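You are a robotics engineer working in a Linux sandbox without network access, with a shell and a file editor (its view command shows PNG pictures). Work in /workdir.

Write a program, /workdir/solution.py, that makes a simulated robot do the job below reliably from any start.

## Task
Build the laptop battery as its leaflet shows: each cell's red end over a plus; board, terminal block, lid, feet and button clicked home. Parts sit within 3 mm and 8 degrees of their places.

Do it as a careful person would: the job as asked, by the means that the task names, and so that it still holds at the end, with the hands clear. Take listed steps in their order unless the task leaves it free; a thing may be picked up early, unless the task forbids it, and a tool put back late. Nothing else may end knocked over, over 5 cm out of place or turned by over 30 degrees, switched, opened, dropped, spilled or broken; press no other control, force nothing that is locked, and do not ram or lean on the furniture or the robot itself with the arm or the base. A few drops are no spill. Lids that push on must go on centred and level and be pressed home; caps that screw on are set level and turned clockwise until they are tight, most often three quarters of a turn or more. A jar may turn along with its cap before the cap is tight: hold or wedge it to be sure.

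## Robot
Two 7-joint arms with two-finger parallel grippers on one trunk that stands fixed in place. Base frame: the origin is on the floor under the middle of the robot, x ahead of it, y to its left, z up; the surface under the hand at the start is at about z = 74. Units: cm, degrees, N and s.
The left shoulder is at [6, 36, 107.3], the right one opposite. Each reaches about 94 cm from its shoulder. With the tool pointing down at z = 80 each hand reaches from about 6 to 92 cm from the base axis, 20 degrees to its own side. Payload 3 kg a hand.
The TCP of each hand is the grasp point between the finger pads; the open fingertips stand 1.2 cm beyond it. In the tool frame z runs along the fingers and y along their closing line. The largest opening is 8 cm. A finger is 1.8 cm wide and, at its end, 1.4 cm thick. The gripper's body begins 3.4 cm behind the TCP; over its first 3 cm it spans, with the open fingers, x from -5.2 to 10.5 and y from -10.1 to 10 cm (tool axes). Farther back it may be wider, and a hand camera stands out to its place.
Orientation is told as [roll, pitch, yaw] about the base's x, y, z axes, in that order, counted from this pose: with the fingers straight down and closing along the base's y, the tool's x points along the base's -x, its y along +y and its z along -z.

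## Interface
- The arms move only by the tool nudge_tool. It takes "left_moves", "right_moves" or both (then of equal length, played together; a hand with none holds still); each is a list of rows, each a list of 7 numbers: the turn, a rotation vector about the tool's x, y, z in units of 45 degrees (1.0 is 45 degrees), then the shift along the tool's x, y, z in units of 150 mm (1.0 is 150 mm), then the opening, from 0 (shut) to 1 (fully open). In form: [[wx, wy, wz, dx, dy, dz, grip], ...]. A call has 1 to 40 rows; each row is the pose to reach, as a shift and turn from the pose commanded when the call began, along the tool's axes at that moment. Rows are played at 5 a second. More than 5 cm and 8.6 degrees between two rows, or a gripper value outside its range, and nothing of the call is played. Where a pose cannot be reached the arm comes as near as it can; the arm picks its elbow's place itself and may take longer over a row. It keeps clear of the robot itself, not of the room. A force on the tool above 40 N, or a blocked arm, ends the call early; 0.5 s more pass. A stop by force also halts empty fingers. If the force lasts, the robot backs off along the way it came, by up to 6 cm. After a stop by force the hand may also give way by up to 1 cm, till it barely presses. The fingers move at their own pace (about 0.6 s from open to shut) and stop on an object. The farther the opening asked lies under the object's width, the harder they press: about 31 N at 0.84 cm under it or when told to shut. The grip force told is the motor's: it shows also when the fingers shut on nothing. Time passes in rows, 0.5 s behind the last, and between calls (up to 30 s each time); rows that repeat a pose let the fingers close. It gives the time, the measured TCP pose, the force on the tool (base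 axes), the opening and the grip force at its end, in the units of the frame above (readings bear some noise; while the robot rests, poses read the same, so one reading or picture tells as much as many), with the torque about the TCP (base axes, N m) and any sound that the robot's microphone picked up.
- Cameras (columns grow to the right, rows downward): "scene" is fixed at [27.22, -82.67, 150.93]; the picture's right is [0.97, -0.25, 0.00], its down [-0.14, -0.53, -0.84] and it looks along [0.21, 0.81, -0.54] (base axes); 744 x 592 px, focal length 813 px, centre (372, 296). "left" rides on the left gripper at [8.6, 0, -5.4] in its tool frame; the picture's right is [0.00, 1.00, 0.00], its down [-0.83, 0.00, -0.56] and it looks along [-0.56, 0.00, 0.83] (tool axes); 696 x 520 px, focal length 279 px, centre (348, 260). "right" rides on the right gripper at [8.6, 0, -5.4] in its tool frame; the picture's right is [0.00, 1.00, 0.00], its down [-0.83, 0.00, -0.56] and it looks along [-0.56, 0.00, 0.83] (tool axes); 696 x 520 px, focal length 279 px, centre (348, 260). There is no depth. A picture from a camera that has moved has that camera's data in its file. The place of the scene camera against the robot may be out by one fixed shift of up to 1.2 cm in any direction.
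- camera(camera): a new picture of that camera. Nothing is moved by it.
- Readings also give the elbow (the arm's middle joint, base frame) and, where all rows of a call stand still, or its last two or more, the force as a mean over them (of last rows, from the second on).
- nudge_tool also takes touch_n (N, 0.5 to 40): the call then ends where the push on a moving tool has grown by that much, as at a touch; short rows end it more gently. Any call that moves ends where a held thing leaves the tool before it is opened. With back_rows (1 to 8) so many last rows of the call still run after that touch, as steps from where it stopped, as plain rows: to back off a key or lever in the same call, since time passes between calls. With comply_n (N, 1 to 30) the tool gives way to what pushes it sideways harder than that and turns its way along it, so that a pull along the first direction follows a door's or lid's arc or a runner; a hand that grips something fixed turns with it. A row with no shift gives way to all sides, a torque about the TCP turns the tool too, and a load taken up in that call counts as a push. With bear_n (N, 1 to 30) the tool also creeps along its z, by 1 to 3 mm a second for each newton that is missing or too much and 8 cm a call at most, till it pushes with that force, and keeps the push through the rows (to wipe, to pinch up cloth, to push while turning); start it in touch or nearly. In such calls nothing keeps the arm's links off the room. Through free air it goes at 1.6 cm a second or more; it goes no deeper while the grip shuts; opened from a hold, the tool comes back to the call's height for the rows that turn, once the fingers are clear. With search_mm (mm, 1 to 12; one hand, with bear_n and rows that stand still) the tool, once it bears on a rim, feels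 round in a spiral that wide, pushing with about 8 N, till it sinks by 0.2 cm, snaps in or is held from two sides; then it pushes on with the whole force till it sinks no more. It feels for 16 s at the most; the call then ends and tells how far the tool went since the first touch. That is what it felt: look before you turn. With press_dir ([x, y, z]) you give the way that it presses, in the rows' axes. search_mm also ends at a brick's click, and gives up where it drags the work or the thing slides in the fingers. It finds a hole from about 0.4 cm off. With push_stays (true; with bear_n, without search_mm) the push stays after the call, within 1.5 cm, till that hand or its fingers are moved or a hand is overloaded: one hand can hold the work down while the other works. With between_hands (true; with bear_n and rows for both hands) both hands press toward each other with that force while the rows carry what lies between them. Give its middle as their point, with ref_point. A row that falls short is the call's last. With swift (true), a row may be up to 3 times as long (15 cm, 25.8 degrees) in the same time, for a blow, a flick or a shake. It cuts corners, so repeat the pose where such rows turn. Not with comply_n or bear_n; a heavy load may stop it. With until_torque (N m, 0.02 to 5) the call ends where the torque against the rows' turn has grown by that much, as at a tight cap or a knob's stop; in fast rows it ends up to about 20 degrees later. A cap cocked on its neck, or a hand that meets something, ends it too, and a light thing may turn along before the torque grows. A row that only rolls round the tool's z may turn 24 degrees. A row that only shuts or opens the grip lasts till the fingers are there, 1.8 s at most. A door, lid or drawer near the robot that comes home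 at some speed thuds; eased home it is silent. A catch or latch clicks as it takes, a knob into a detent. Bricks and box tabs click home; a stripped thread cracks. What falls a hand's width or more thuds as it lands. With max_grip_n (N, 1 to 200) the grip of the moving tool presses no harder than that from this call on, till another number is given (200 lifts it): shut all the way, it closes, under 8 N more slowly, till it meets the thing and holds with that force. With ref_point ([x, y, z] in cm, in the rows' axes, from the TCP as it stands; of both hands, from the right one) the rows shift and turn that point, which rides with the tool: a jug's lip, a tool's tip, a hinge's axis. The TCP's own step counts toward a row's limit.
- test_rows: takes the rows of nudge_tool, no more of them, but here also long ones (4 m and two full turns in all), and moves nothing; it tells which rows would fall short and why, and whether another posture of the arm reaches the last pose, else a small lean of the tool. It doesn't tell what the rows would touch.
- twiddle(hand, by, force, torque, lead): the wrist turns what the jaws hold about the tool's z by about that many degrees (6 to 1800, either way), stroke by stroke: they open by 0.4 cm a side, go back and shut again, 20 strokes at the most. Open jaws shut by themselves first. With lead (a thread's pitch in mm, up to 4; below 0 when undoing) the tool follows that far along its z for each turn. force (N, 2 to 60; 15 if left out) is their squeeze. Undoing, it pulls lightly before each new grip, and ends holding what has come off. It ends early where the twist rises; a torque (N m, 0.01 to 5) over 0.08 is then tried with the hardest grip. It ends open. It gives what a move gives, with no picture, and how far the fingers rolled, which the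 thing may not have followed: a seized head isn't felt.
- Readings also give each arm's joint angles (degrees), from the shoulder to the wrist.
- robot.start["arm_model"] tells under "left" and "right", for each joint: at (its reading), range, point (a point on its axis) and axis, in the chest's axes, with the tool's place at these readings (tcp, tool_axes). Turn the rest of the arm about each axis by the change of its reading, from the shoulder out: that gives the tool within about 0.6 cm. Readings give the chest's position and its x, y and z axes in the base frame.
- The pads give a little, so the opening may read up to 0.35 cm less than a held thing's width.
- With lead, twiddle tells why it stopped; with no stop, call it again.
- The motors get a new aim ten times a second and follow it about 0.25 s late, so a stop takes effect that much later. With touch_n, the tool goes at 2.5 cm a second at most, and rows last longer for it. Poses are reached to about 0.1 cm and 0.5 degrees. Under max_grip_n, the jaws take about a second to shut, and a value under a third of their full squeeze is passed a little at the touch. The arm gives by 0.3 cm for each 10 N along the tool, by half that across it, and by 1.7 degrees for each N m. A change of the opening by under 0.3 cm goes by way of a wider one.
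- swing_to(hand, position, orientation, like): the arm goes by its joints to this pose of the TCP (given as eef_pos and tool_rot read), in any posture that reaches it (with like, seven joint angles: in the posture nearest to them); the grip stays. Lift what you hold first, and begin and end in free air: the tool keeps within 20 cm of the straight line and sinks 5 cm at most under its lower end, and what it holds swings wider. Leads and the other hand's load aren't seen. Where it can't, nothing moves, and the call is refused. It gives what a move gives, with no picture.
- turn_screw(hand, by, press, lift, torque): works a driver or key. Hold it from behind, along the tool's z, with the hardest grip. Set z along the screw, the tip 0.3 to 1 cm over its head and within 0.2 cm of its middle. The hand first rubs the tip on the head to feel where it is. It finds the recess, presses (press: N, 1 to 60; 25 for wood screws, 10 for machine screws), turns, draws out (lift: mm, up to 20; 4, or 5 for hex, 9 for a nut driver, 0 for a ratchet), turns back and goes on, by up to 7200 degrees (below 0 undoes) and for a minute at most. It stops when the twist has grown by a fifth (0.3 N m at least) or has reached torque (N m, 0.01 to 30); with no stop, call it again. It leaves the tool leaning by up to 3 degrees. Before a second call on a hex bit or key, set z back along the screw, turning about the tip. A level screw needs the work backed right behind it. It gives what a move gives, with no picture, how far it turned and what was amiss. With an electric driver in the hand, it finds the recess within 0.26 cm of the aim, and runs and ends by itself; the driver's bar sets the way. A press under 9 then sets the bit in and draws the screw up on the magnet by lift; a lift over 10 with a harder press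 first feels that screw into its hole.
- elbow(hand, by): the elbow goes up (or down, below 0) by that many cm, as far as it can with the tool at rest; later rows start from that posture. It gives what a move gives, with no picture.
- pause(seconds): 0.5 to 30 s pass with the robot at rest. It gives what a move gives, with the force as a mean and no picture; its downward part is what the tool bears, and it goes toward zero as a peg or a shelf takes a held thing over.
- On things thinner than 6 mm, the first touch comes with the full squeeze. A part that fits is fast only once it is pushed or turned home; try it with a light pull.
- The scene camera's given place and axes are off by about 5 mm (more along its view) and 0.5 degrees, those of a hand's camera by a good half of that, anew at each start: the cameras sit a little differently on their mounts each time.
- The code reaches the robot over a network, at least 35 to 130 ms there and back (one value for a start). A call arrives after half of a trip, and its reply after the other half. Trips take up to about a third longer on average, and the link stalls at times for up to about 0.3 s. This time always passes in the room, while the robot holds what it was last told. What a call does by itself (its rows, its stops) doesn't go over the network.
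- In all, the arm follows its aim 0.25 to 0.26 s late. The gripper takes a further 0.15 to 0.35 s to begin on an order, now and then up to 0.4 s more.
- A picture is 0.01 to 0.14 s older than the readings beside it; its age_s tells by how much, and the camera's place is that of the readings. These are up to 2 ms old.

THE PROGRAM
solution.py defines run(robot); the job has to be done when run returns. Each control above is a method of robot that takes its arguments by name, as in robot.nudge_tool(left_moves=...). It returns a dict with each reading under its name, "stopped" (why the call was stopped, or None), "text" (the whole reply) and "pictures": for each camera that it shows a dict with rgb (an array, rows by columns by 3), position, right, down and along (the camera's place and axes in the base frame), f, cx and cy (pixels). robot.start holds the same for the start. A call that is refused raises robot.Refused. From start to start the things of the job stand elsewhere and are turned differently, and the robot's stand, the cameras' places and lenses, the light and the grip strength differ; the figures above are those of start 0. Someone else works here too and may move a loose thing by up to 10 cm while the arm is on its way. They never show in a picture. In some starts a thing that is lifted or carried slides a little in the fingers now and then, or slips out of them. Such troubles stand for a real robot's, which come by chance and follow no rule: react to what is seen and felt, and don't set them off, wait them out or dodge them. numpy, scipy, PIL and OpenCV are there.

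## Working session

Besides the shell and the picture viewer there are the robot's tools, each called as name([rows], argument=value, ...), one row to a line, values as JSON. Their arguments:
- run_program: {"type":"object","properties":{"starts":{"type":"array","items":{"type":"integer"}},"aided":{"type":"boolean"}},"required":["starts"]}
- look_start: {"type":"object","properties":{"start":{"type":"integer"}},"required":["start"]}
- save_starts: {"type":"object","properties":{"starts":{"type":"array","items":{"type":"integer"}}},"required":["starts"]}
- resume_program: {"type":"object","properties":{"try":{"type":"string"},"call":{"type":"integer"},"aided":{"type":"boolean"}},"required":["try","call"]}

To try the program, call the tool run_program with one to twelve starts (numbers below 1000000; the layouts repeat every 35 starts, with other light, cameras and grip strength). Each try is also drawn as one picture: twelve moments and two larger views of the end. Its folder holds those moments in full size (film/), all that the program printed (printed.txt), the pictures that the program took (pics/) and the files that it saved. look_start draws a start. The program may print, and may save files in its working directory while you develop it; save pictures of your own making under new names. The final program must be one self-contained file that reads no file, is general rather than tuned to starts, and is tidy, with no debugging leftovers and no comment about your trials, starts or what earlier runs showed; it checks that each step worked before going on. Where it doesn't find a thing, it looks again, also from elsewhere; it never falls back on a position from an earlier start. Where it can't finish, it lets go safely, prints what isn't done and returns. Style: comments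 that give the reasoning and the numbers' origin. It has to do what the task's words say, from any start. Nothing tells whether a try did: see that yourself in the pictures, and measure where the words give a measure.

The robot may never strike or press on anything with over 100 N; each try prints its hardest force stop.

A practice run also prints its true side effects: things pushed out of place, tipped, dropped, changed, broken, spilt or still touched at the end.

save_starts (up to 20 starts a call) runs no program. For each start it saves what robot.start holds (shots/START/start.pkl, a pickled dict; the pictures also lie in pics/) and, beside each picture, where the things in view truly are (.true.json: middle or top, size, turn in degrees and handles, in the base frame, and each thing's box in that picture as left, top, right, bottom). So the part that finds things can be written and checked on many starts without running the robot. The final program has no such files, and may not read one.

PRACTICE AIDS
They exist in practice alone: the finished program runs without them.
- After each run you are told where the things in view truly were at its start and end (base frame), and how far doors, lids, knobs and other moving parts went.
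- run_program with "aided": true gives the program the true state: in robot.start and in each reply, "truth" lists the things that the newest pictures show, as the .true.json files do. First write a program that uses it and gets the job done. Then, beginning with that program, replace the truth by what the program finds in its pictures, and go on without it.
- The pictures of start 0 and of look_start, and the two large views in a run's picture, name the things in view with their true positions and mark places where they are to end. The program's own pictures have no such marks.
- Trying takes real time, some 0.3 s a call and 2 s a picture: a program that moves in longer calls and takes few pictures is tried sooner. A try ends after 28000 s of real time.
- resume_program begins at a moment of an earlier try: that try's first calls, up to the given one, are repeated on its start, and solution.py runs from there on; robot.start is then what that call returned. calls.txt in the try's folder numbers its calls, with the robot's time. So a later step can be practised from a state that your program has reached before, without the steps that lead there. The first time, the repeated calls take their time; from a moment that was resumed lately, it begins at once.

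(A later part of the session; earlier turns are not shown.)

```bash
cd /workdir && cat dev/src/10_geometry.py dev/src/20_kinds.py
```

```text
import itertools
from dataclasses import dataclass, replace
from functools import cache, cached_property

import cv2
import numpy as np
from numpy.linalg import inv, norm
from scipy.optimize import least_squares
from scipy.spatial.transform import Rotation


class Setback(Exception):
    """A step did not work; the caller looks again and tries anew."""


# ---------------------------------------------------------------------------
# Geometry. Poses are 4 x 4 matrices; lengths are in cm, angles in degrees.
# ---------------------------------------------------------------------------

UP = np.array([0.0, 0.0, 1.0])


def shift(x=0.0, y=0.0, z=0.0):
    pose = np.eye(4)
    pose[:3, 3] = x, y, z
    return pose


def turn(x=0.0, y=0.0, z=0.0):
    """The pose that turns by this rotation vector."""
    pose = np.eye(4)
    pose[:3, :3] = cv2.Rodrigues(np.radians([x, y, z]))[0]
    return pose


def nudged(pose, change):
    """The pose shifted by change[:3] and turned by change[3:], in its own axes."""
    return pose @ shift(*change[:3]) @ turn(*change[3:])


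def difference(pose, other):
    """The change for which nudged(pose, change) gives other."""
    step = inv(pose) @ other
    return np.r_[step[:3, 3], Rotation.from_matrix(step[:3, :3]).as_rotvec(degrees=True)]


def place_of(pose):
    return pose[:3, 3]


def yaw_of(pose):
    return np.degrees(np.arctan2(pose[1, 0], pose[0, 0]))


def carry(pose, points):
    """Points given in the pose's frame, told in the outer frame."""
    return np.asarray(points, float) @ pose[:3, :3].T + pose[:3, 3]


def unit(vectors):
    return vectors / np.maximum(norm(vectors, axis=-1, keepdims=True), 1e-9)


def angle_between(a, b):
    return np.degrees(np.arctan2(norm(np.cross(a, b)), np.dot(a, b)))


def swing(a, b):
    """The shortest rotation vector that takes direction a to direction b."""
    return unit(np.cross(a, b)) * angle_between(a, b)


QUARTER_TURNS = (turn(), turn(x=90), turn(x=-90), turn(y=90), turn(y=-90), turn(y=180))


def face_up(pose):
    """Which of the quarter turns brings the frame's z nearest to upright."""
    return int(np.argmax([(pose @ quarter)[2, 2] for quarter in QUARTER_TURNS]))


def levelled(pose):
    """The nearest pose that has an axis exactly upright."""
    place, top = place_of(pose), (pose @ QUARTER_TURNS[face_up(pose)])[:3, 2]
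    return shift(*place) @ turn(*swing(top, UP)) @ shift(*-place) @ pose


def wrap(degrees):
    return (degrees + 180.0) % 360.0 - 180.0


def box(pose, x, y, z):
    """The box with these (low, high) spans in the pose's frame, as (middle pose, half sizes)."""
    spans = np.array([x, y, z], float)
    return pose @ shift(*spans.mean(1)), abs(spans[:, 1] - spans[:, 0]) / 2


def corners(solid):
    middle, half = solid
    return carry(middle, np.array(list(itertools.product((-1, 1), repeat=3))) * half)


def gaps(these, those):
    """Gap between each of these boxes and each of those (below 0: overlap), by separating axes."""
    a, half_a = (np.array(column) for column in zip(*these))
    b, half_b = (np.array(column) for column in zip(*those))
    relative = inv(a)[:, None] @ b[None]
    axes_b = relative[..., :3, :3].swapaxes(-1, -2)
    axes_a = np.broadcast_to(np.eye(3), axes_b.shape)
    mixed = np.cross(axes_a[..., :, None, :], axes_b[..., None, :, :]).reshape(len(a), len(b), 9, 3)
    axes = unit(np.concatenate([axes_a, axes_b, mixed + 1e-7], axis=2))
    apart = abs(axes @ relative[..., :3, 3:])
    reach_a = abs(axes) @ half_a[:, None, :, None]
    reach_b = abs(axes @ relative[..., :3, :3]) @ half_b[None, :, :, None]
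    return (apart - reach_a - reach_b).max(axis=(2, 3))


# ---------------------------------------------------------------------------
# What the things look like. Sizes and marks were measured in close pictures;
# each frame sits at the thing's middle, with z up as it is built in.
# ---------------------------------------------------------------------------

# Tints: log(red / green) and log(blue / green), counted from those of the table top.
GREEN, RED, ORANGE = (-0.62, -0.12), (0.95, 0.0), (0.55, -0.55)
BLUE, PALE_BLUE, GREY, WHITE = (-0.3, 0.4), (-0.18, 0.25), (-0.07, 0.13), (-0.04, 0.06)

UPRIGHT = np.eye(4)
HALF_TURNS = (UPRIGHT, turn(z=180))
ALL_HALF_TURNS = HALF_TURNS + (turn(x=180), turn(y=180))
FLIPS = (UPRIGHT, turn(x=180))
TOPPLED = (turn(y=90), turn(y=-90))


def rectangle(x, y):
    return np.array([(x[0], y[0]), (x[1], y[0]), (x[1], y[1]), (x[0], y[1])], float)


def circle(radius):
    angles = np.linspace(0, 2 * np.pi, 32, endpoint=False)
    return radius * np.c_[np.cos(angles), np.sin(angles)]


def sides_of(outline, height):
    """Start, end and outward normal of each side of a counter-clockwise outline."""
    points = np.c_[outline, np.full(len(outline), height)]
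    return [(a, b, unit(np.cross(b - a, UP))) for a, b in zip(points, np.roll(points, -1, 0))]


# An edge is (start, end, normal of one face, normal of the other, whether it shows as a line
# also where it is not part of the silhouette).
def prism(outline, height):
    sides = sides_of(outline, -height / 2)
    edges = [(a, b, out, -UP, True) for a, b, out in sides]
    edges += [(a, b, out, UP, True) for a, b, out in sides_of(outline, height / 2)]
    return edges + [(a, a + height * UP, out, sides[i - 1][2], len(outline) == 4)
                    for i, (a, _, out) in enumerate(sides)]


def cuboid(x, y, z):
    return prism(rectangle((-x / 2, x / 2), (-y / 2, y / 2)), z)


def drawn(outline, height):
    """A mark on the upper face."""
    return [(a, b, UP, UP, True) for a, b, _ in sides_of(outline, height)]


def band(outline, height):
    """A line around the sides."""
    return [(a, b, out, out, True) for a, b, out in sides_of(outline, height)]


def turned(edges, *turns):
    return [(*carry(pose, edge[:4]), edge[4]) for pose in turns for edge in edges]


@dataclass(eq=False)
class Kind:
    name: str
    size: tuple
    tints: tuple
    edges: list                   # where pictures show them, which rounded corners and blur shift a little
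    postures: tuple = (UPRIGHT,)  # how it can rest, the usual way first
    twins: tuple = HALF_TURNS     # turns after which it fits its place just as well
    axis: int = None              # the axis of a round thing
    pinch: tuple = (1,)           # along which of its axes the fingers have room at its place
    bite: float = 0.0             # how far below its top the fingertips can reach there
    marked_face: int = 0          # 1 or -1 where only a mark on its top or bottom tells the two apart
    mark: float = 0.0             # the roughness halfway between a plain face and that one
    tinted_at: tuple = (-0.6, -0.2, 0.2, 0.6)  # shares of its half sizes where its tints are looked for

    @cached_property
    def half(self):
        return np.array(self.size) / 2

    @cached_property
    def dots(self):
        """Points along the edges: place, direction, the two faces' normals, whether always shown."""
        spacing = 0.14 + max(self.size) / 120
        dots = []
        for a, b, one, other, line in self.edges:
            count = max(1, round(norm(b - a) / spacing))
            dots += [(a + (b - a) * (i + 0.5) / count, unit(b - a), (one, other), line)
                     for i in range(count)]
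        return [np.array(column) for column in zip(*dots)]

    @cached_property
    def core(self):
        """Points well inside it, which any view sees in its tints."""
        return np.array(list(itertools.product(self.tinted_at, repeat=3))) * self.half

    def likeness(self, tones):
        """1 for its own tints, falling to 0; strong tints vary more with the light."""
        return np.max([np.exp(-0.5 * ((tones[..., 1:] - tint) ** 2).sum(-1)
                              / (0.05 + 0.3 * norm(tint)) ** 2) for tint in self.tints], axis=0)

    def extent(self, pose, direction=UP):
        """How far it reaches from its middle along this direction."""
        share = abs(direction @ pose[:3, :3]) * self.half
        if self.axis is None:
            return share.sum()
        return share[self.axis] + norm(np.delete(share, self.axis))


NICKEL = [(0.6, -2.25), (0.6, -1.15), (0.3, -1.15), (0.3, 1.15), (0.6, 1.15), (0.6, 2.25)]
NICKEL = np.r_[NICKEL, np.negative(NICKEL)]
LID_TOP = 0.63
LABEL = rectangle((-3.22, 6.02), (-2.12, 2.12))
TRAY_RIM = 1.93        # the tray's frame lies on the table, under the middle pair of pluses
CHIPS = [rectangle((-0.68, 0.17), (y - 0.5, y + 0.5)) for y in (-1.0, 1.0)]
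GOLD_FINGERS = [rectangle((0.4, 0.88), (y - 0.11, y + 0.11)) for y in np.linspace(-1.8, 1.8, 10)]
BOARD_PRINT = turned([edge for mark in CHIPS + GOLD_FINGERS for edge in drawn(mark, 0.08)],
                     *(twin @ turn(y=90) for twin in HALF_TURNS))
# Spans and top of the tray's floor, ribs, two sockets and walls, and of the jig's corners.
TRAY_BUILD = [((-13.6, 13.6), (-2.9, 2.9), 1.1), ((-13.6, 9.0), (-0.72, 0.72), 1.8),
              ((10.0, 10.7), (-2.5, 2.5), 1.7), ((11.66, 13.2), (-2.03, 2.03), 1.7),
              *(((-13.6, 13.6), (2.66 * side, 2.9 * side), TRAY_RIM) for side in (-1, 1)),
              *(((13.3 * end, 14.4 * end), (-3.6, 3.6), TRAY_RIM) for end in (-1, 1)),
              *(((11.6 * end, 14.4 * end), (2.9 * side, 3.6 * side), 1.8)
                for end in (-1, 1) for side in (-1, 1))]
PLUSES = np.array([(x, y, 1.12) for x in (-7.2, 0.0, 7.2) for y in (-1.7, 1.7)])
PLUS = np.concatenate([carry(turn(z=yaw), [(0.6, -0.17, 0), (0.6, 0.17, 0), (0.17, 0.17, 0)])
                       for yaw in (0, 90, 180, 270)])

PLATE = Kind("contact plate", (0.48, 5.2, 1.86), (WHITE,),
             cuboid(0.49, 5.17, 1.81) + turned(drawn(NICKEL, 0.24), *TOPPLED),
             (UPRIGHT, turn(y=90)), ALL_HALF_TURNS, pinch=(0, 1), bite=0.85)
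CELL = Kind("cell", (6.5, 1.8, 1.8), (GREEN, RED),
            turned(prism(circle(0.905), 6.44) + band(circle(0.905), 2.17), turn(y=90)),
            twins=(UPRIGHT,), axis=0, bite=1.3)
BOARD = Kind("board", (0.2, 4.4, 1.8), (GREEN,), cuboid(0.16, 4.38, 1.76) + BOARD_PRINT,
             (UPRIGHT, turn(y=90)), bite=0.75, tinted_at=(-0.8, 0.0, 0.8))
BLOCK = Kind("terminal block", (1.0, 3.6, 2.35), (BLUE,), cuboid(1.0, 3.6, 2.23),
             (UPRIGHT, turn(y=90), turn(x=90)), bite=1.1, marked_face=1, mark=0.1)
LID = Kind("lid", (27.2, 5.8, 1.26), (GREY,),
           cuboid(27.16, 5.78, 1.22) + drawn(LABEL, LID_TOP)
           + drawn(rectangle((-7.51, -4.89), (-0.82, 0.82)), 0.91)   # the button's socket
           + drawn(rectangle((-7.24, -5.16), (-0.54, 0.54)), 0.89)
           + drawn(rectangle((11.84, 12.97), (-1.88, 1.88)), 0.6),   # the window
           twins=(UPRIGHT,), bite=1.0)
SOCKET_AT, SOCKET_LENGTH = (-6.2, 0.0, LID_TOP), 2.62
FOOT = Kind("foot", (1.6, 1.6, 0.95), (GREY,), prism(circle(0.79), 0.92),
            (UPRIGHT, turn(y=90)), tuple(turn(z=yaw) for yaw in range(0, 360, 45)),
            axis=2, pinch=(0, 1), bite=0.65, marked_face=-1, mark=0.05)
BUTTON = Kind("button", (2.0, 1.0, 1.26), (ORANGE,), cuboid(2.0, 1.0, 1.18),
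              (UPRIGHT, turn(x=90), turn(y=90)), pinch=(1, 0), bite=0.7, marked_face=1, mark=0.02)
TRAY = Kind("tray", (27.2, 5.8, 2 * TRAY_RIM), (GREY,),
            drawn(rectangle((-13.56, 13.64), (-2.9, 2.9)), TRAY_RIM - 0.03)
            + drawn(rectangle((-13.29, 13.37), (-2.66, 2.66)), TRAY_RIM)
            + drawn(rectangle((11.66, 13.2), (-2.03, 2.03)), 1.68)   # the block's socket
            + [edge for plus in PLUSES for edge in drawn((PLUS + plus)[:, :2], plus[2])])
STAND = Kind("board stand", (20.0, 7.0, 0.5), (PALE_BLUE,), cuboid(19.9, 6.9, 0.5))
REST = Kind("cell rest", (8.4, 24.0, 0.4), (WHITE,), cuboid(8.4, 24.0, 0.4))
LEAFLET = Kind("leaflet", (42.0, 29.7, 0.3), (WHITE,), cuboid(42.0, 29.7, 0.3), (turn(x=60),))


@dataclass(eq=False)
class Seat:
    """Where a part belongs, in the frame of what it is built into."""
    kind: Kind
    host: Kind
    place: tuple
    entry: float           # how high above its place it first meets its neighbours
    fall: float = 0.03     # from how high above it the part finds the rest of the way alone
    click: bool = False


LID_SEAT = Seat(LID, TRAY, (0.04, 0, 2.63), 1.5, click=True)
# The leaflet's steps. A cell's frame has x towards its red end, and so towards its plus.
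SEATS = [*(Seat(PLATE, TRAY, (x, 0, 2.03), 0.85) for x in (-12.97, -5.78, 1.4, 8.58)),
         *(Seat(CELL, TRAY, (x, y, 2.0), 1.9, 0.55) for x in (-9.4, -2.2, 5.0) for y in (1.67, -1.67)),
         Seat(BOARD, TRAY, (10.36, 0, 2.0), 0.75, 0.45, click=True),
         Seat(BLOCK, TRAY, (12.44, 0, 2.28), 0.75, click=True),
         LID_SEAT,
         *(Seat(FOOT, LID, (x, 0, LID_TOP + 0.48), 0.6, click=True) for x in (-10.8, 8.4)),
         Seat(BUTTON, LID, (-6.2, 0, LID_TOP + 0.63), 0.35, click=True)]
```

```bash
cd /workdir && cat dev/src/30_arm.py dev/src/40_views.py dev/src/50_tray.py
```

```text
# ---------------------------------------------------------------------------
# The arm. The kit lies before the left shoulder, so the left hand does the
# whole job and only one camera has to be calibrated.
# ---------------------------------------------------------------------------

FINGERS_DOWN = np.diag([-1.0, 1.0, -1.0, 1.0])  # the tool's axes at roll = pitch = yaw = 0
FULL_OPENING = 8.0
TIP = 1.24             # the fingertips touch the table with the TCP this high above it
FINGER_HALF = 0.9      # half a finger's width
PAD = np.array(list(itertools.product(np.linspace(-0.9, 0.9, 13), [0], np.linspace(-1, TIP, 15))))
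CAMERA_AT = np.array([8.6, 0.0, -5.4])  # in the tool's frame, as the task gives it
WRIST_BACK = 20.7      # the wrist centre lies this far behind the TCP (from arm_model) ...
WRIST_ASIDE = 8.8      # ... and this far from the tool's axis
UPPER_ARM, FOREARM = 32.7, 39.3
ROW_TURN = 7.5         # a row may turn by 8.6 degrees
ROWS_PER_CALL = 22     # keeps a call's whole turn under 180 degrees


def tool_pose(position, yaw=0.0, pitch=0.0):
    """Fingers down, turned by yaw, then tipped about the closing line (above 0: camera up)."""
    return shift(*position) @ turn(z=yaw) @ turn(y=pitch) @ FINGERS_DOWN


def finger_boxes(tool, opening):
    """Both fingertips, then the wider finger roots."""
    half = opening / 2
    tips = [box(tool, (-FINGER_HALF, FINGER_HALF), (s * half, s * (half + 1.45)), (-1.3, TIP))
            for s in (-1, 1)]
    roots = [box(tool, (-1.05, 1.05), (s * (half + 0.6), s * (half + 2.7)), (-3.4, -1.1))
             for s in (-1, 1)]
    return tips + roots


def body_boxes(tool):
    """Gripper body, its side box, the camera and the last link, as the other hand saw them."""
    return [box(tool, (-2.3, 2.3), (-10.4, 10.4), (-13.0, -3.4)),
            box(tool, (-5.3, 0.0), (-1.8, 1.8), (-8.6, -4.6)),
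            box(tool, (0.0, 11.2), (-1.5, 1.5), (-10.0, -5.1)),
            box(tool, (-4.6, 4.6), (-4.6, 4.6), (-30.0, -11.0))]


class Arm:
    """One arm, moved to poses given in the base frame."""

    def __init__(self, robot, side):
        self.robot, self.side = robot, side
        self.reply = robot.start
        self.aim = self.pose
        self.opening = min(self.width, FULL_OPENING)
        self.catches = 0           # how many were heard to snap in, less those that popped out again
        model = robot.start["arm_model"][side]
        self.hinges = np.add(robot.start["chest position"], model["point"])
        self.axes, self.ranges = unit(np.array(model["axis"], float)), np.array(model["range"])
        self.first_joints, self.first_pose = self.joints, self.pose
        self.shoulder = self.hinges[0]

    def reading(self, name):
        return np.array(self.reply[f"{self.side}_{name}"], float)

    @property
    def pose(self):
        roll, pitch, yaw = self.reading("tool_rot")
        return (shift(*self.reading("eef_pos")) @ turn(z=yaw) @ turn(y=pitch) @ turn(x=roll)
                @ FINGERS_DOWN)

    @property
    def joints(self):
        return self.reading("joint angles")

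    @property
    def width(self):
        return float(self.reading("width"))

    @property
    def downward(self):
        """Straight down, in the axes that rows are given in."""
        return (-self.aim[2, :3]).tolist()

    def bearing(self, position):
        x, y = (position - self.shoulder)[:2]
        return np.degrees(np.arctan2(y, x))

    def coordinates(self, tool):
        """Place, lean and yaw, the yaw counted so that no turn crosses the last joint's stop."""
        lean = swing(-UP, tool[:3, 2])
        yaw = yaw_of(turn(*-lean) @ tool @ FINGERS_DOWN)
        middle = self.bearing(place_of(tool)) - 45  # that joint runs from -209 to 119
        return np.r_[place_of(tool), lean, middle + wrap(yaw - middle)]

    def wrist(self, tool):
        """Frame at the wrist centre: z along the tool, x towards the shoulder."""
        along = tool[:3, 2]
        behind = place_of(tool) - WRIST_BACK * along
        level = unit((self.shoulder - behind) * [1, 1, 0])
        inward = unit(level - along * (level @ along))
        frame = shift(*(behind + WRIST_ASIDE * inward))
        frame[:3, :3] = np.c_[inward, np.cross(along, inward), along]
        return frame

    def bend(self, wrist):
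        """The angle from the forearm to the tool, with the elbow up; below 0 if out of reach."""
        home = self.shoulder - place_of(wrist)
        span = norm(home)
        if not 24.0 < span < UPPER_ARM + FOREARM - 1.3:
            return -1.0
        rise = np.arcsin(home[2] / span) + np.arccos(
            (span ** 2 + FOREARM ** 2 - UPPER_ARM ** 2) / (2 * span * FOREARM))
        to_elbow = unit(home * [1, 1, 0]) * np.cos(rise) + UP * np.sin(rise)
        return np.degrees(np.arctan2(to_elbow @ wrist[:3, 0], -to_elbow @ wrist[:3, 2]))

    def twist(self, tool):
        """How far the last joint is from the middle of its range."""
        return self.coordinates(tool)[6] - self.bearing(place_of(tool)) + 45

    def reaches(self, tool):
        """A quick check that elbow, wrist and last joint stay some degrees inside their ranges."""
        return self.bend(self.wrist(tool)) > 0 and abs(self.twist(tool)) < 148

    def strained(self, tool):
        return self.bend(self.wrist(tool)) < 30 or abs(self.twist(tool)) > 100

    def wrist_box(self, tool):
        """A nearly straight wrist may swing out to either side of the tool."""
        wrist = self.wrist(tool)
        half = 6 + WRIST_ASIDE * (1 - ramp(self.bend(wrist), 15, 40))
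        return box(wrist, (-9, 6), (-half, half), (-9, 6))

    def chain(self, joints):
        """The tool's pose and each joint's place and axis, at these joint angles."""
        pose, hinges, axes = np.eye(4), [], []
        for hinge, axis, change in zip(self.hinges, self.axes, joints - self.first_joints):
            hinges.append(carry(pose, hinge))
            axes.append(pose[:3, :3] @ axis)
            pose = pose @ shift(*hinge) @ turn(*axis * change) @ shift(*-hinge)
        return pose @ self.first_pose, np.array(hinges), np.array(axes)

    def towards(self, joints, tool, free=1.0):
        """The joints after a short move to this pose: the robot turns them as little as it can."""
        pose, hinges, axes = self.chain(joints)
        miss = difference(pose, tool).reshape(2, 3) @ pose[:3, :3].T
        slope = np.c_[np.radians(np.cross(axes, place_of(pose) - hinges)), axes].T * free
        return joints + slope.T @ np.linalg.solve(slope @ slope.T + 1e-4 * np.eye(6), miss.ravel())

    def posture(self, tool, swivel):
        """Joint angles for a pose with the fingers down; a swivel below 0 swings the elbow inward."""
        joints = np.array([-self.bearing(place_of(tool)), 20, 0, 130, 0, 30, self.twist(tool) - 45])
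        for share in np.clip(np.linspace(-0.5, 1.3, 19), 0, 1):
            joints[2] = share * swivel
            joints = self.towards(joints, tool, free=np.arange(7) != 2)
        return joints

    def take_posture(self, joints):
        """Swing towards these joint angles, 1 cm higher. The robot takes the nearest of a few
        postures, and at another place it has other ones to choose from."""
        self.reply = self.robot.swing_to(hand=self.side, position=(self.reading("eef_pos") + UP).tolist(),
                                         orientation=self.reading("tool_rot").tolist(), like=joints.tolist())
        self.aim = self.pose

    def line(self, start, goal, step):
        """Evenly spaced poses from start (left out) to goal."""
        a, b = self.coordinates(start), self.coordinates(goal)
        count = int(max(norm(b[:3] - a[:3]) / step, norm(b[3:] - a[3:]) / ROW_TURN)) + 1
        return [shift(*c[:3]) @ turn(*c[3:6]) @ turn(z=c[6]) @ FINGERS_DOWN
                for c in np.linspace(a, b, count + 1)[1:]]

    def path(self, way):
        """Poses close enough together to check a way by."""
        return (tool for a, b in zip(way, way[1:]) for tool in self.line(a, b, 2.5))

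    def rows(self, poses):
        changes = [difference(self.aim, pose) for pose in poses]
        rows = [np.r_[c[3:] / 45, c[:3] / 15, self.opening / FULL_OPENING] for c in changes]
        return {f"{self.side}_moves": np.array(rows).tolist()}

    def play(self, poses, trust=0.4, **options):
        """Play one call and return why it stopped early, if it did.

        Rows count from the commanded pose, which is not reported. Our estimate of it is
        drawn towards each reading by `trust`, which also works off what friction leaves.
        """
        self.reply = self.robot.nudge_tool(**self.rows(poses), **options)
        heard = str(self.reply.get("heard"))
        self.catches += heard.count("snap") - heard.count("pop")
        miss = difference(poses[-1], self.pose)
        on_course = norm(miss[:3]) < 0.2 and norm(miss[3:]) < 0.8 and not self.reply["stopped"]
        self.aim = nudged(poses[-1], miss * (trust if on_course else 1.0))
        return self.reply["stopped"]

    def move(self, goal, step=4.0, rest=0, **options):
        """Go straight to goal and rest there for some rows; return why it stopped, if it did."""
        poses = self.line(self.aim, goal, step)
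        while len(poses) > ROWS_PER_CALL:
            stopped = self.play(poses[:ROWS_PER_CALL - 4], **options)
            if stopped or norm(difference(poses[ROWS_PER_CALL - 5], self.pose)[:3]) > 2.0:
                return stopped or "fell short"
            poses = self.line(self.aim, goal, step)
        return self.play(poses + [goal] * rest, **options)

    def settle(self, goal, within=0.04):
        """Repeat a pose until the reading agrees with it; one move leaves about 0.1 cm."""
        for _ in range(5):
            miss = difference(goal, self.pose)
            if norm(miss[:2]) < within and abs(miss[2]) < 2 * within and norm(miss[3:]) < 8 * within:
                return
            if self.move(goal, rest=1, trust=0.6):
                raise Setback("the hand met something")

    def set_opening(self, opening, **options):
        self.opening = float(np.clip(opening, 0.0, FULL_OPENING))
        return self.play([self.aim] * 3, trust=0.0, **options)


# ---------------------------------------------------------------------------
# Pictures
# ---------------------------------------------------------------------------

OPPONENT = np.array([[0.25, 1, 0], [0.5, -1, -1], [0.25, 0, 1]], np.float32)


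def sample(image, pixels):
    """Bilinear values of the image at an array of (column, row) places; 0 outside it."""
    flat = pixels.reshape(-1, 2).astype(np.float32)
    width = 1024  # cv2.remap takes maps of fewer than 32767 rows and columns
    padded = np.pad(flat, ((0, width - len(flat) % width), (0, 0))).reshape(-1, width, 2)
    values = cv2.remap(image, padded, None, cv2.INTER_LINEAR)
    depth = image.shape[2:]
    return values.reshape(-1, *depth)[:len(flat)].reshape(*pixels.shape[:-1], *depth)


def blur(image, sigma):
    return cv2.GaussianBlur(image, (0, 0), sigma)


def slopes(image):
    """Change per pixel along the columns and along the rows."""
    return (cv2.Sobel(image, cv2.CV_32F, 1, 0, scale=1 / 8),
            cv2.Sobel(image, cv2.CV_32F, 0, 1, scale=1 / 8))


def ramp(value, low, high):
    return np.clip((value - low) / (high - low), 0.0, 1.0)


def peaks(score, radius, least, count):
    """(row, column) of the highest local maxima."""
    score = score.astype(np.float32)
    around = cv2.dilate(score, np.ones((2 * radius + 1,) * 2, np.uint8))
    found = np.argwhere((score >= around) & (score > least))
    return [tuple(at) for at in found[np.argsort(-score[tuple(found.T)])][:count]]


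def plane_grid(frame, x, y, pitch):
    """Points of the frame's xy plane: x grows along the columns, y along the rows."""
    xs, ys = np.meshgrid(np.arange(x[0], x[1] + 1e-6, pitch), np.arange(y[0], y[1] + 1e-6, pitch))
    return carry(frame, np.dstack([xs, ys, np.zeros_like(xs)]))


def camera_pose(picture):
    pose = shift(*picture["position"])
    axes = np.c_[picture["right"], picture["down"], picture["along"]]
    pose[:3, :3] = Rotation.from_matrix(axes).as_matrix()
    return pose


def tones_of(rgb):
    """Log brightness, log(red / green), log(blue / green): a shadow changes only the first."""
    return np.log(rgb + 8) @ OPPONENT


def behind(eye, points, solids):
    """Which of the points one of these boxes hides from the eye."""
    middles, halves = (np.array(column) for column in zip(*solids))
    into = inv(middles)[:, :3]
    start = into @ np.append(eye, 1)
    rays = into[..., :3] @ (points - eye).T + 1e-9
    near, far = (-halves - start)[..., None] / rays, (halves - start)[..., None] / rays
    enters, leaves = np.minimum(near, far).max(1), np.maximum(near, far).min(1)
    return ((enters < leaves) & (enters < 1) & (leaves > 0)).any(0)


@dataclass
class Camera:
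    mount: np.ndarray      # its pose in the tool's frame
    table_tone: float = 0.0


class View:
    """A picture of the hand camera, with the tool's pose and opening when it was taken."""

    def __init__(self, picture, tool, opening, camera):
        self.fine_rgb = blur(np.array(picture["rgb"], np.uint16) * 256, 0.6)
        self.focal = picture["f"]
        self.centre = np.array([picture["cx"], picture["cy"]]) - 0.5
        self.tool, self.camera = tool, camera
        self.fingers = finger_boxes(tool, opening)

    @property
    def eye(self):
        return place_of(self.tool @ self.camera.mount)

    def project(self, points):
        local = carry(inv(self.tool @ self.camera.mount), points)
        return local[..., :2] / np.maximum(local[..., 2:], 0.01) * self.focal + self.centre

    def locate(self, points, pixels):
        """The pose of a flat thing whose points show at these pixels."""
        _, rotation, place = cv2.solvePnP(points, (pixels - self.centre) / self.focal, np.eye(3), None)
        return self.tool @ self.camera.mount @ shift(*place[:, 0]) @ turn(*np.degrees(rotation[:, 0]))

    @cached_property
    def framed(self):
        mask = np.zeros(self.fine_rgb.shape[:2], np.uint8)
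        mask[6:-44, 6:-6] = 1  # the gripper's body can fill the last rows
        return mask

    @cached_property
    def unhidden(self):
        """1 where the hand's own fingers are not in the way."""
        mask = self.framed.copy()
        for solid in self.fingers:
            outline = cv2.convexHull(self.project(corners(solid)).round().astype(np.int32))
            cv2.fillConvexPoly(mask, outline, 0)
        return cv2.erode(mask, np.ones((7, 7), np.uint8))

    def shows(self, points):
        return sample(self.unhidden, self.project(points)) > 0

    def worth(self, points):
        """How much it tells about these points of a level plane: most where it looks straight down."""
        rays = np.float32(self.eye - points)
        distance = np.sqrt(np.einsum("...i,...i", rays, rays))
        return self.shows(points) * (rays[..., 2] / distance) ** 10 / distance

    def sees(self, points, screens=()):
        """Like shows, but exact also between the fingers, and with other boxes in the way."""
        return (sample(self.framed, self.project(points)) > 0) & ~behind(
            self.eye, points, [*self.fingers, *screens])

    def rgb_at(self, points):
        return sample(self.fine_rgb, self.project(points)) / np.float32(256)

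    def tones_at(self, points):
        return tones_of(self.rgb_at(points)) - self.camera.table_tone


# ---------------------------------------------------------------------------
# Finding the tray by its six red pluses, which also calibrate the camera
# ---------------------------------------------------------------------------

TABLE_ABOUT = 74.0     # given with the task; the calibration refines it


def spot_tray(view):
    """The tray's rough frame, if six red marks in this picture form its pattern."""
    pitch = 0.15
    x, y, _ = view.eye
    grid = plane_grid(shift(x, y, TABLE_ABOUT + PLUSES[0, 2]), (-25, 40), (-40, 40), pitch)
    redness = view.tones_at(grid)[..., 1]
    seen = cv2.erode(view.shows(grid).astype(np.uint8), np.ones((9, 9), np.uint8))
    marks = (blur(redness, 0.25 / pitch) - blur(redness, 0.8 / pitch)) * seen
    best, best_score = None, 0.04
    for at in peaks(marks, 6, best_score, 80):
        # The kit faces the robot, with the tray's terminal end to the right.
        for yaw in np.arange(-150.0, -30.0, 1.0):
            frame = shift(*grid[at]) @ turn(z=yaw) @ shift(*-PLUSES[2])
            score = sample(marks, (carry(frame, PLUSES) - grid[0, 0])[:, :2] / pitch).min()
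            if score > best_score:
                best, best_score = frame, score
    return best


def plus_pixel(view, tray, plus):
    """The pixel at the middle of this plus, or None where it is not in plain view."""
    ray = carry(inv(tray), view.eye) - plus
    if abs(ray[1]) > 0.36 * ray[2]:  # from farther aside, the tray's wall hides an arm of it
        return None
    middle, pitch = plus, 0.04
    for _ in range(3):
        grid = plane_grid(shift(*middle), (-1, 1), (-1, 1), pitch)
        if not view.shows(carry(tray, grid)).all():
            return None
        rgb = view.rgb_at(carry(tray, grid))
        redness = (rgb[..., 0] - rgb[..., 1]) / (rgb[..., 0] + rgb[..., 1] + 10)
        ground, top = np.percentile(redness, (40, 95))
        if top - ground < 0.1:
            return None
        weight = ramp((redness - ground) / (top - ground), 0.3, 0.7)
        middle = (grid * weight[..., None]).sum((0, 1)) / weight.sum()
    whole = 0.55 < weight.sum() * pitch ** 2 < 1.0  # a plus covers 0.75 square cm
    return view.project(carry(tray, middle)) if whole else None


def plus_sightings(views, tray):
    found = [(view, plus, plus_pixel(view, tray, plus)) for view in views for plus in PLUSES]
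    return [sighting for sighting in found if sighting[2] is not None]


def calibrate(views, tray):
    """Set the camera's true mount from views at several yaws and pitches; return the tray's frame."""
    camera = views[0].camera
    given = camera.mount

    def unpack(values):
        return nudged(tray, np.r_[values[:3], 0, 0, values[3]]), nudged(given, values[4:])

    def misses(values):
        frame, camera.mount = unpack(values)
        errors = [view.project(carry(frame, plus)) - pixel for view, plus, pixel in sightings]
        return np.r_[np.ravel(errors), 0.3 * values[4:]]  # the mount is near the given one

    values = np.zeros(10)
    for _ in range(3):
        sightings = plus_sightings(views, unpack(values)[0])
        if len(sightings) < 2 * len(views):
            raise Setback("too few pluses are in view")
        values = least_squares(misses, values, loss="soft_l1", f_scale=0.3, diff_step=None).x
        errors = misses(values)
    if np.median(abs(errors)) > 0.6:
        raise Setback("the views of the pluses disagree")
    return unpack(values)[0]


def table_tone(views, tray):
    """The commonest tone around the tray, by mean shift from its yellower half."""
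    points = plane_grid(tray, (-30, 30), (-20, 15), 0.5).reshape(-1, 3)
    tones = np.concatenate([tones_of(view.rgb_at(points))[view.shows(points)] for view in views])
    tone = np.median(tones[tones[:, 2] < np.median(tones[:, 2])], axis=0)
    for _ in range(5):
        tone = tones[norm((tones - tone)[:, 1:], axis=1) < 0.04].mean(0)
    return tone
```

```bash
cd /workdir && cat dev/src/60_fitting.py dev/src/65_search.py
```

```text
# ---------------------------------------------------------------------------
# Fitting a thing's edges to one or more views
# ---------------------------------------------------------------------------

FAINT = 0.02           # change per pixel that half counts as an edge: five times the grain
TAP = 0.5              # pixels between the samples across an edge
DOTS_PER_CLUE = 5.0    # neighbouring dots err alike, so this many count as one measurement


@dataclass(eq=False)
class Part:
    kind: Kind
    pose: np.ndarray
    support: float = 0.0   # share of its edges that the views show
    tint: float = 0.0      # how well its colour agrees

    @property
    def place(self):
        return place_of(self.pose)

    @property
    def solid(self):
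        return self.pose, self.kind.half

    @property
    def kernel(self):
        """A box that no other thing can share; the lid is hollow, so there it lies at the top."""
        return self.pose @ shift(z=LID_TOP * (self.kind is LID)), np.maximum(0.5 * self.kind.half - 0.1, 0)

    @property
    def score(self):
        return self.support * ramp(self.tint, 0.05, 0.45)


def outline_in(view, kind, pose, screens):
    """The dots that this view sees: place, direction along and across the edge, weight, whether
    on the silhouette (there `across` points outward). All in the thing's own frame."""
    points, along, faces, line = kind.dots
    rays = unit(carry(inv(pose), view.eye) - points)
    facing = np.einsum("nfi,ni->nf", faces, rays) > 0
    rim = facing[:, 0] != facing[:, 1]
    shown = rim | (line & facing.all(1))
    shown[shown] = view.sees(carry(pose, points[shown]), screens)
    across = np.cross(along, rays)
    across *= np.where((across * faces.sum(1)).sum(1) < 0, -1, 1)[:, None]
    return points[shown], along[shown], unit(across[shown]), norm(across[shown], axis=1), rim[shown]


def edge_evidence(view, kind, pose, screens, taps):
    """For each dot: how edge-like the picture is at these pixel offsets across it, how those
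    offsets change with the pose, its middle tap's offset, its weight, and if it runs lengthwise."""
    points, along, across, weight, rim = outline_in(view, kind, pose, screens)
    moved = view.project(carry(pose, points + 0.01 * across)) - view.project(carry(pose, points))
    pixel = 0.01 / norm(moved, axis=1, keepdims=True)
    # Staggering the taps lets their rounding average out over the dots.
    stagger = (np.arange(len(points)) * 0.618 % 1 - 0.5) * TAP
    line = points[:, None] + (stagger[:, None] + taps)[..., None] * (across * pixel)[:, None]
    one, other = (view.rgb_at(carry(pose, line + side * (along * pixel)[:, None])) for side in (-1, 1))
    rgb = (one + other) / 2
    level = rgb.mean(-1) + 8
    step = norm(np.gradient(rgb, TAP, axis=1) @ OPPONENT, axis=-1)
    askew = norm((one - other) / 2 @ OPPONENT, axis=-1)
    evidence = np.maximum(step ** 2 - 3 * askew ** 2, 0) / (step ** 2 + (FAINT * level) ** 2)
    evidence *= (step > np.roll(step, 1, 1)) & (step >= np.roll(step, -1, 1))
    # On the silhouette, the thing's tint has to lie on the inner side.
    like = kind.likeness(tones_of(rgb) - view.camera.table_tone)
    inner, outer = np.roll(like, 3, 1), np.roll(like, -4, 1)
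    evidence[rim] *= (0.3 + 0.7 * ramp(inner - 0.5 * outer, 0.0, 0.4))[rim]
    evidence[:, :4] = evidence[:, -4:] = 0
    slope = np.c_[across, np.radians(np.cross(points, across))] / pixel
    return evidence, slope, stagger, weight, abs(along[:, np.argmax(kind.size)]) > 0.7


def balanced(shown, weight, lengthwise):
    """The share of the edges shown; a thing slid along itself must not score by its long ones."""
    overall = shown @ weight / weight.sum()
    return np.sqrt(np.prod([(shown[group] @ weight[group] + 2 * overall) / (weight[group].sum() + 2)
                            for group in (lengthwise, ~lengthwise)]))


def fit(kind, guess, views, slack, screens=(), reaches=(12, 8, 5)):
    """The part near this pose whose edges agree best with the views.

    `slack` is how far off the guess may be: a matrix that turns six standard normal numbers into
    a change of pose. Many such changes slide towards the nearest edges, and the best one wins;
    each round looks for edges within its reach, in pixels.
    """
    random = np.random.default_rng(0)
    best, support = np.zeros(6), 0.0
    for reach in reaches:
        pose = nudged(guess, slack @ best)
        taps = np.arange(-reach, reach + TAP / 2, TAP)
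        found = [edge_evidence(view, kind, pose, screens, taps) for view in views]
        evidence, slope, stagger, weight, lengthwise = (np.concatenate(column) for column in zip(*found))
        if weight.sum() < 12:
            return Part(kind, pose)
        slope = slope @ slack
        tries = best + random.normal(size=(2 + (reach - 5) * 12, 6)) * (reach - 5) / (reaches[0] - 4)
        tries[0] = best

        def at(table):
            index = np.rint(((tries - best) @ slope.T - stagger + reach) / TAP).astype(int)
            return table[np.arange(len(table)), np.clip(index, 0, len(taps) - 1)]

        for width in (reach / 6, 0.8):
            near = np.exp(-0.5 * ((taps[:, None] - taps) / width) ** 2)
            mass = evidence @ near + 1e-6
            pull = (evidence * taps) @ near / mass + (stagger + slope @ best)[:, None]
            for _ in range(5):
                trust = at(mass / (mass + 0.2)) * weight / (DOTS_PER_CLUE * (width / 2) ** 2)
                normal = (trust[:, None] * slope.T) @ slope + np.eye(6)
                tries = np.linalg.solve(normal, ((trust * at(pull)) @ slope)[..., None])[..., 0]
        shown = np.minimum(at(mass), 1)
        winner = np.argmax(shown @ weight / DOTS_PER_CLUE - (tries ** 2).sum(1) / 2)
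        best, support = tries[winner], balanced(shown[winner], weight, lengthwise)
    pose = nudged(guess, slack @ best)
    return Part(kind, pose, support, np.mean(kind.likeness(tones_on(views, pose, kind.core, screens))))


def tones_on(views, pose, points, screens=()):
    """The tones in which the views see these points of a thing (the table's, if none does)."""
    points = carry(pose, points)
    tones = np.concatenate([view.tones_at(points)[view.sees(points, screens)] for view in views])
    return tones if len(tones) else np.zeros((1, 3))


def lying_slack(kind, pose, aside, up, lean, yaw):
    """Slack for a thing at rest, given along and about the level and upright axes."""
    slack = np.kron(np.eye(2), pose[:3, :3].T) * [aside, aside, up, lean, lean, yaw]
    if kind.axis is not None:
        slack[3 + kind.axis] = 0
    return slack


def held_slack(part, slide, pivot):
    """Slack for a part, posed in the tool's frame, that slides along the pads and pivots where they touch it."""
    nearest = carry(part.pose, np.clip(carry(inv(part.pose), PAD), -part.kind.half, part.kind.half))
    apart = norm((nearest - PAD)[:, ::2], axis=1)
    touch = shift(*PAD[apart < apart.min() + 0.08].mean(0))
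    changes = np.diag([slide, 0.02, slide, 0.3, pivot, 0.3])
    return np.column_stack([difference(part.pose, nudged(touch, change) @ inv(touch) @ part.pose)
                            for change in changes])


# ---------------------------------------------------------------------------
# Searching the table
# ---------------------------------------------------------------------------

class Chart:
    """A level plane as several views show it together; each point mostly from right above."""

    def __init__(self, views, frame, x, y, pitch):
        self.origin, self.pitch = frame @ shift(x[0], y[0]), pitch
        grid = plane_grid(frame, x, y, pitch)
        self.xs = x[0] + pitch * np.arange(grid.shape[1])
        self.ys = y[0] + pitch * np.arange(grid.shape[0])
        total = np.zeros((*grid.shape[:2], 6), np.float32)
        rough = np.array([view.worth(grid[::10, ::10]) for view in views])
        for view, matters in zip(views, rough > 0.15 * rough.max(0)):
            if not matters.any():
                continue
            patch = tuple(slice(max(10 * at.min() - 10, 0), 10 * at.max() + 11) for at in matters.nonzero())
            tones = view.tones_at(grid[patch]).astype(np.float32)
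            dx, dy = slopes(tones - 0.7 * blur(tones, 3))  # which takes out soft shadows
            xx, yy, xy = (np.einsum("ijk,ijk->ij", a, b) for a, b in ((dx, dx), (dy, dy), (dx, dy)))
            power = xx + yy + 0.5 * blur(xx + yy, 3) + (FAINT / 2) ** 2
            # Twice an edge's angle, so that dark to light counts the same as light to dark.
            layers = np.dstack([tones, (xx - yy) / power, 2 * xy / power, np.ones_like(power)])
            total[patch] += layers * view.worth(grid[patch])[..., None]
        weight = total[..., 5:] + 1e-12
        self.tones, self.seen = total[..., :3] / weight, weight[..., 0] > 1e-5
        self.grain = blur(total[..., 3:5] / weight, 0.8)

    def places(self, pixels):
        return carry(self.origin, np.c_[np.asarray(pixels) * self.pitch, np.zeros(len(pixels))])


def top_outline(kind, posture):
    """The outline seen from above, as four sides: its height, points and outward normals."""
    x, y, z = abs(posture[:3, :3]) @ kind.half
    if kind.axis is not None and abs(posture[2, kind.axis]) > 0.5:
        return 2 * z, circle(x).reshape(4, 8, 2), circle(1.0).reshape(4, 8, 2)
    share = np.linspace(0.1, 0.9, 8)[:, None]
    sides = sides_of(rectangle((-x, x), (-y, y)), 0)
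    points = np.array([a + (b - a) * share for a, b, _ in sides])
    normals = np.array([[out] * len(share) for _, _, out in sides])
    return 2 * z if kind.axis is None else z, points[..., :2], normals[..., :2]


def outline_matches(chart, kind, posture, allowed, count):
    """(score, place, yaw) where the chart shows this outline with the kind's tint in it."""
    _, outline, normals = top_outline(kind, posture)
    like = (kind.likeness(chart.tones) * chart.seen).astype(np.float32)
    # A plate may stand on the white cell rest, so it has to stand out by brightness instead.
    standing_out = 3 * chart.tones[..., 0] if kind is PLATE else like
    busy = blur(norm(chart.grain, axis=-1), 6) > (0.12 if max(kind.size) < 10 else 0.0)
    spots = np.argwhere((busy & (blur(like, 1.5) > 0.12))[::2, ::2])[:, ::-1] * 2
    spots = spots[allowed(chart.places(spots))]
    best, best_yaw = np.zeros((2, *like.shape), np.float32)

    def around(image, points, yaw):
        offsets = np.rint(points @ turn(z=yaw)[:2, :2].T / chart.pitch).astype(int)
        strides = (1, like.shape[1])
        index = (spots @ strides)[:, None, None] + offsets @ strides
        return image.reshape(like.size, *image.shape[2:]).take(index, axis=0, mode="clip")

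    # One step of the yaw moves the outline's ends by 2.5 pixels.
    for yaw in np.arange(0.0, 180.0, min(15.0, np.degrees(2.5 * chart.pitch / max(kind.half)))):
        doubled = 2 * (np.arctan2(normals[..., 1], normals[..., 0]) + np.radians(yaw))
        wanted = np.float32(np.dstack([np.cos(doubled), np.sin(doubled)]))
        sides = np.einsum("nsij,sij->ns", around(chart.grain, outline, yaw), wanted) / 8
        inner, outer = 0.7 * outline[:, 1::5], (outline + 3.5 * chart.pitch * normals)[:, 1::5]
        contrast = around(standing_out, inner, yaw) - around(standing_out, outer, yaw)
        sides += 0.4 * np.clip(contrast, -0.7, 0.7).mean(2)
        tinted = ramp(around(like, inner, yaw).mean((1, 2)), 0.05, 0.5)
        score = (sides.mean(1) + sides.min(1)) / 2 * tinted
        better = score > best[spots[:, 1], spots[:, 0]]
        at = spots[better, 1], spots[better, 0]
        best[at], best_yaw[at] = score[better], yaw
    return [(best[at], chart.places([at[::-1]])[0], best_yaw[at]) for at in peaks(best, 4, 0.08, count)]


def lids_by_label(view):
    """Rough poses of the lid, however it leans: its label is a bright quadrangle on a dark ground."""
    label = np.c_[LABEL, np.full(4, LID_TOP)]
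    brightness = (tones_of(view.fine_rgb / np.float32(256)) - view.camera.table_tone)[..., 0]
    for level in (-0.45, -0.75):  # halfway between label and lid, in the light and in shade
        for contour in cv2.findContours(np.uint8(brightness > level), cv2.RETR_LIST, cv2.CHAIN_APPROX_SIMPLE)[0]:
            outline = cv2.approxPolyDP(cv2.convexHull(contour, clockwise=True), 6, True)[:, 0]
            if len(outline) != 4 or cv2.contourArea(contour) < max(1200, 0.9 * cv2.contourArea(outline)):
                continue
            for pixels in (np.roll(outline, first, 0) for first in range(4)):
                pose = view.locate(label, pixels)
                miss = abs(view.project(carry(pose, label)) - pixels).max()
                if miss < 2 and pose[2, 2] > 0.2 and -2 < pose[2, 3] - TABLE_ABOUT < 8:
                    yield pose


def nearest_views(views, place, count=5):
    showing = [view for view in views if view.shows(place[None])[0]]
    return sorted(showing, key=lambda view: norm((view.eye - place) * [1, 1, 0.5]))[:count]


def right_way_round(kind, pose, views, screens=()):
    """Of the poses with this same outline, the one whose marks lie where the views see them."""
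    def tone(twin, points):
        return np.mean(tones_on(views, pose @ twin, np.array(points), screens), axis=0)

    if kind is CELL:
        return pose @ max(HALF_TURNS, key=lambda twin: tone(twin, [(2.5, 0, 0.8), (2.9, 0, 0.8)])[1])
    if kind is BOARD:  # its gold fingers are at the lower edge
        fingers = [(0, y, -0.65) for y in np.linspace(-1.8, 1.8, 30)]
        return pose @ max(FLIPS, key=lambda flip: tone(flip, fingers) @ (1, 1, -1) + (pose @ flip)[2, 2])
    if kind is LID:  # the white label reaches farther towards the window
        label_end = [(x, y, LID_TOP) for x in (4.0, 4.7, 5.4) for y in (-1.5, 0, 1.5)]
        return pose @ max(HALF_TURNS, key=lambda twin: tone(twin, label_end)[0])
    return pose


def mark_evidence(kind, pose, views, screens):
    """Above 0 if the face that should bear the mark looks marked, below 0 if it looks plain."""
    face = pose @ shift(z=kind.marked_face * kind.half[2])
    points = plane_grid(face, *np.outer(kind.half[:2], (-0.5, 0.5)), 0.04).reshape(-1, 3)

    def facing(view):
        return kind.marked_face * unit(view.eye - place_of(face)) @ pose[:3, 2] * view.sees(points, screens).all()

    view = max(views, key=facing)
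    dbg('MARK', kind.name, pose[:3, 2], facing(view), view.tones_at(points).std(0).astype(float) * 100)
    return np.log(norm(view.tones_at(points).std(0)) / kind.mark) if facing(view) > 0.25 else 0.0


class Sweep:
    """Some views of one area of the table, which is given by its spans in the frame."""

    def __init__(self, views, frame, x, y):
        self.views, self.frame, self.spans = views, frame, (x, y)
        self.charts = {}

    def covers(self, place):
        return all(low < at < high for at, (low, high) in zip(carry(inv(self.frame), place), self.spans))

    def chart(self, height, pitch):
        key = round(height * 2) / 2, pitch
        if key not in self.charts:
            self.charts[key] = Chart(self.views, self.frame @ shift(z=key[0]), *self.spans, pitch)
        return self.charts[key]

    def guesses(self, kind, posture, floor, allowed, count):
        """(score, rough pose) where such a thing may rest on a floor this high above the table."""
        pitch = 0.25 if max(kind.size) > 10 else 0.1
        chart = self.chart(floor + top_outline(kind, posture)[0], pitch)
        height = self.frame[2, 3] + floor + kind.extent(posture)
        return [(score, shift(*place[:2], height) @ turn(z=yaw_of(self.frame) + yaw) @ posture)
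                for score, place, yaw in outline_matches(chart, kind, posture, allowed, count)]
```

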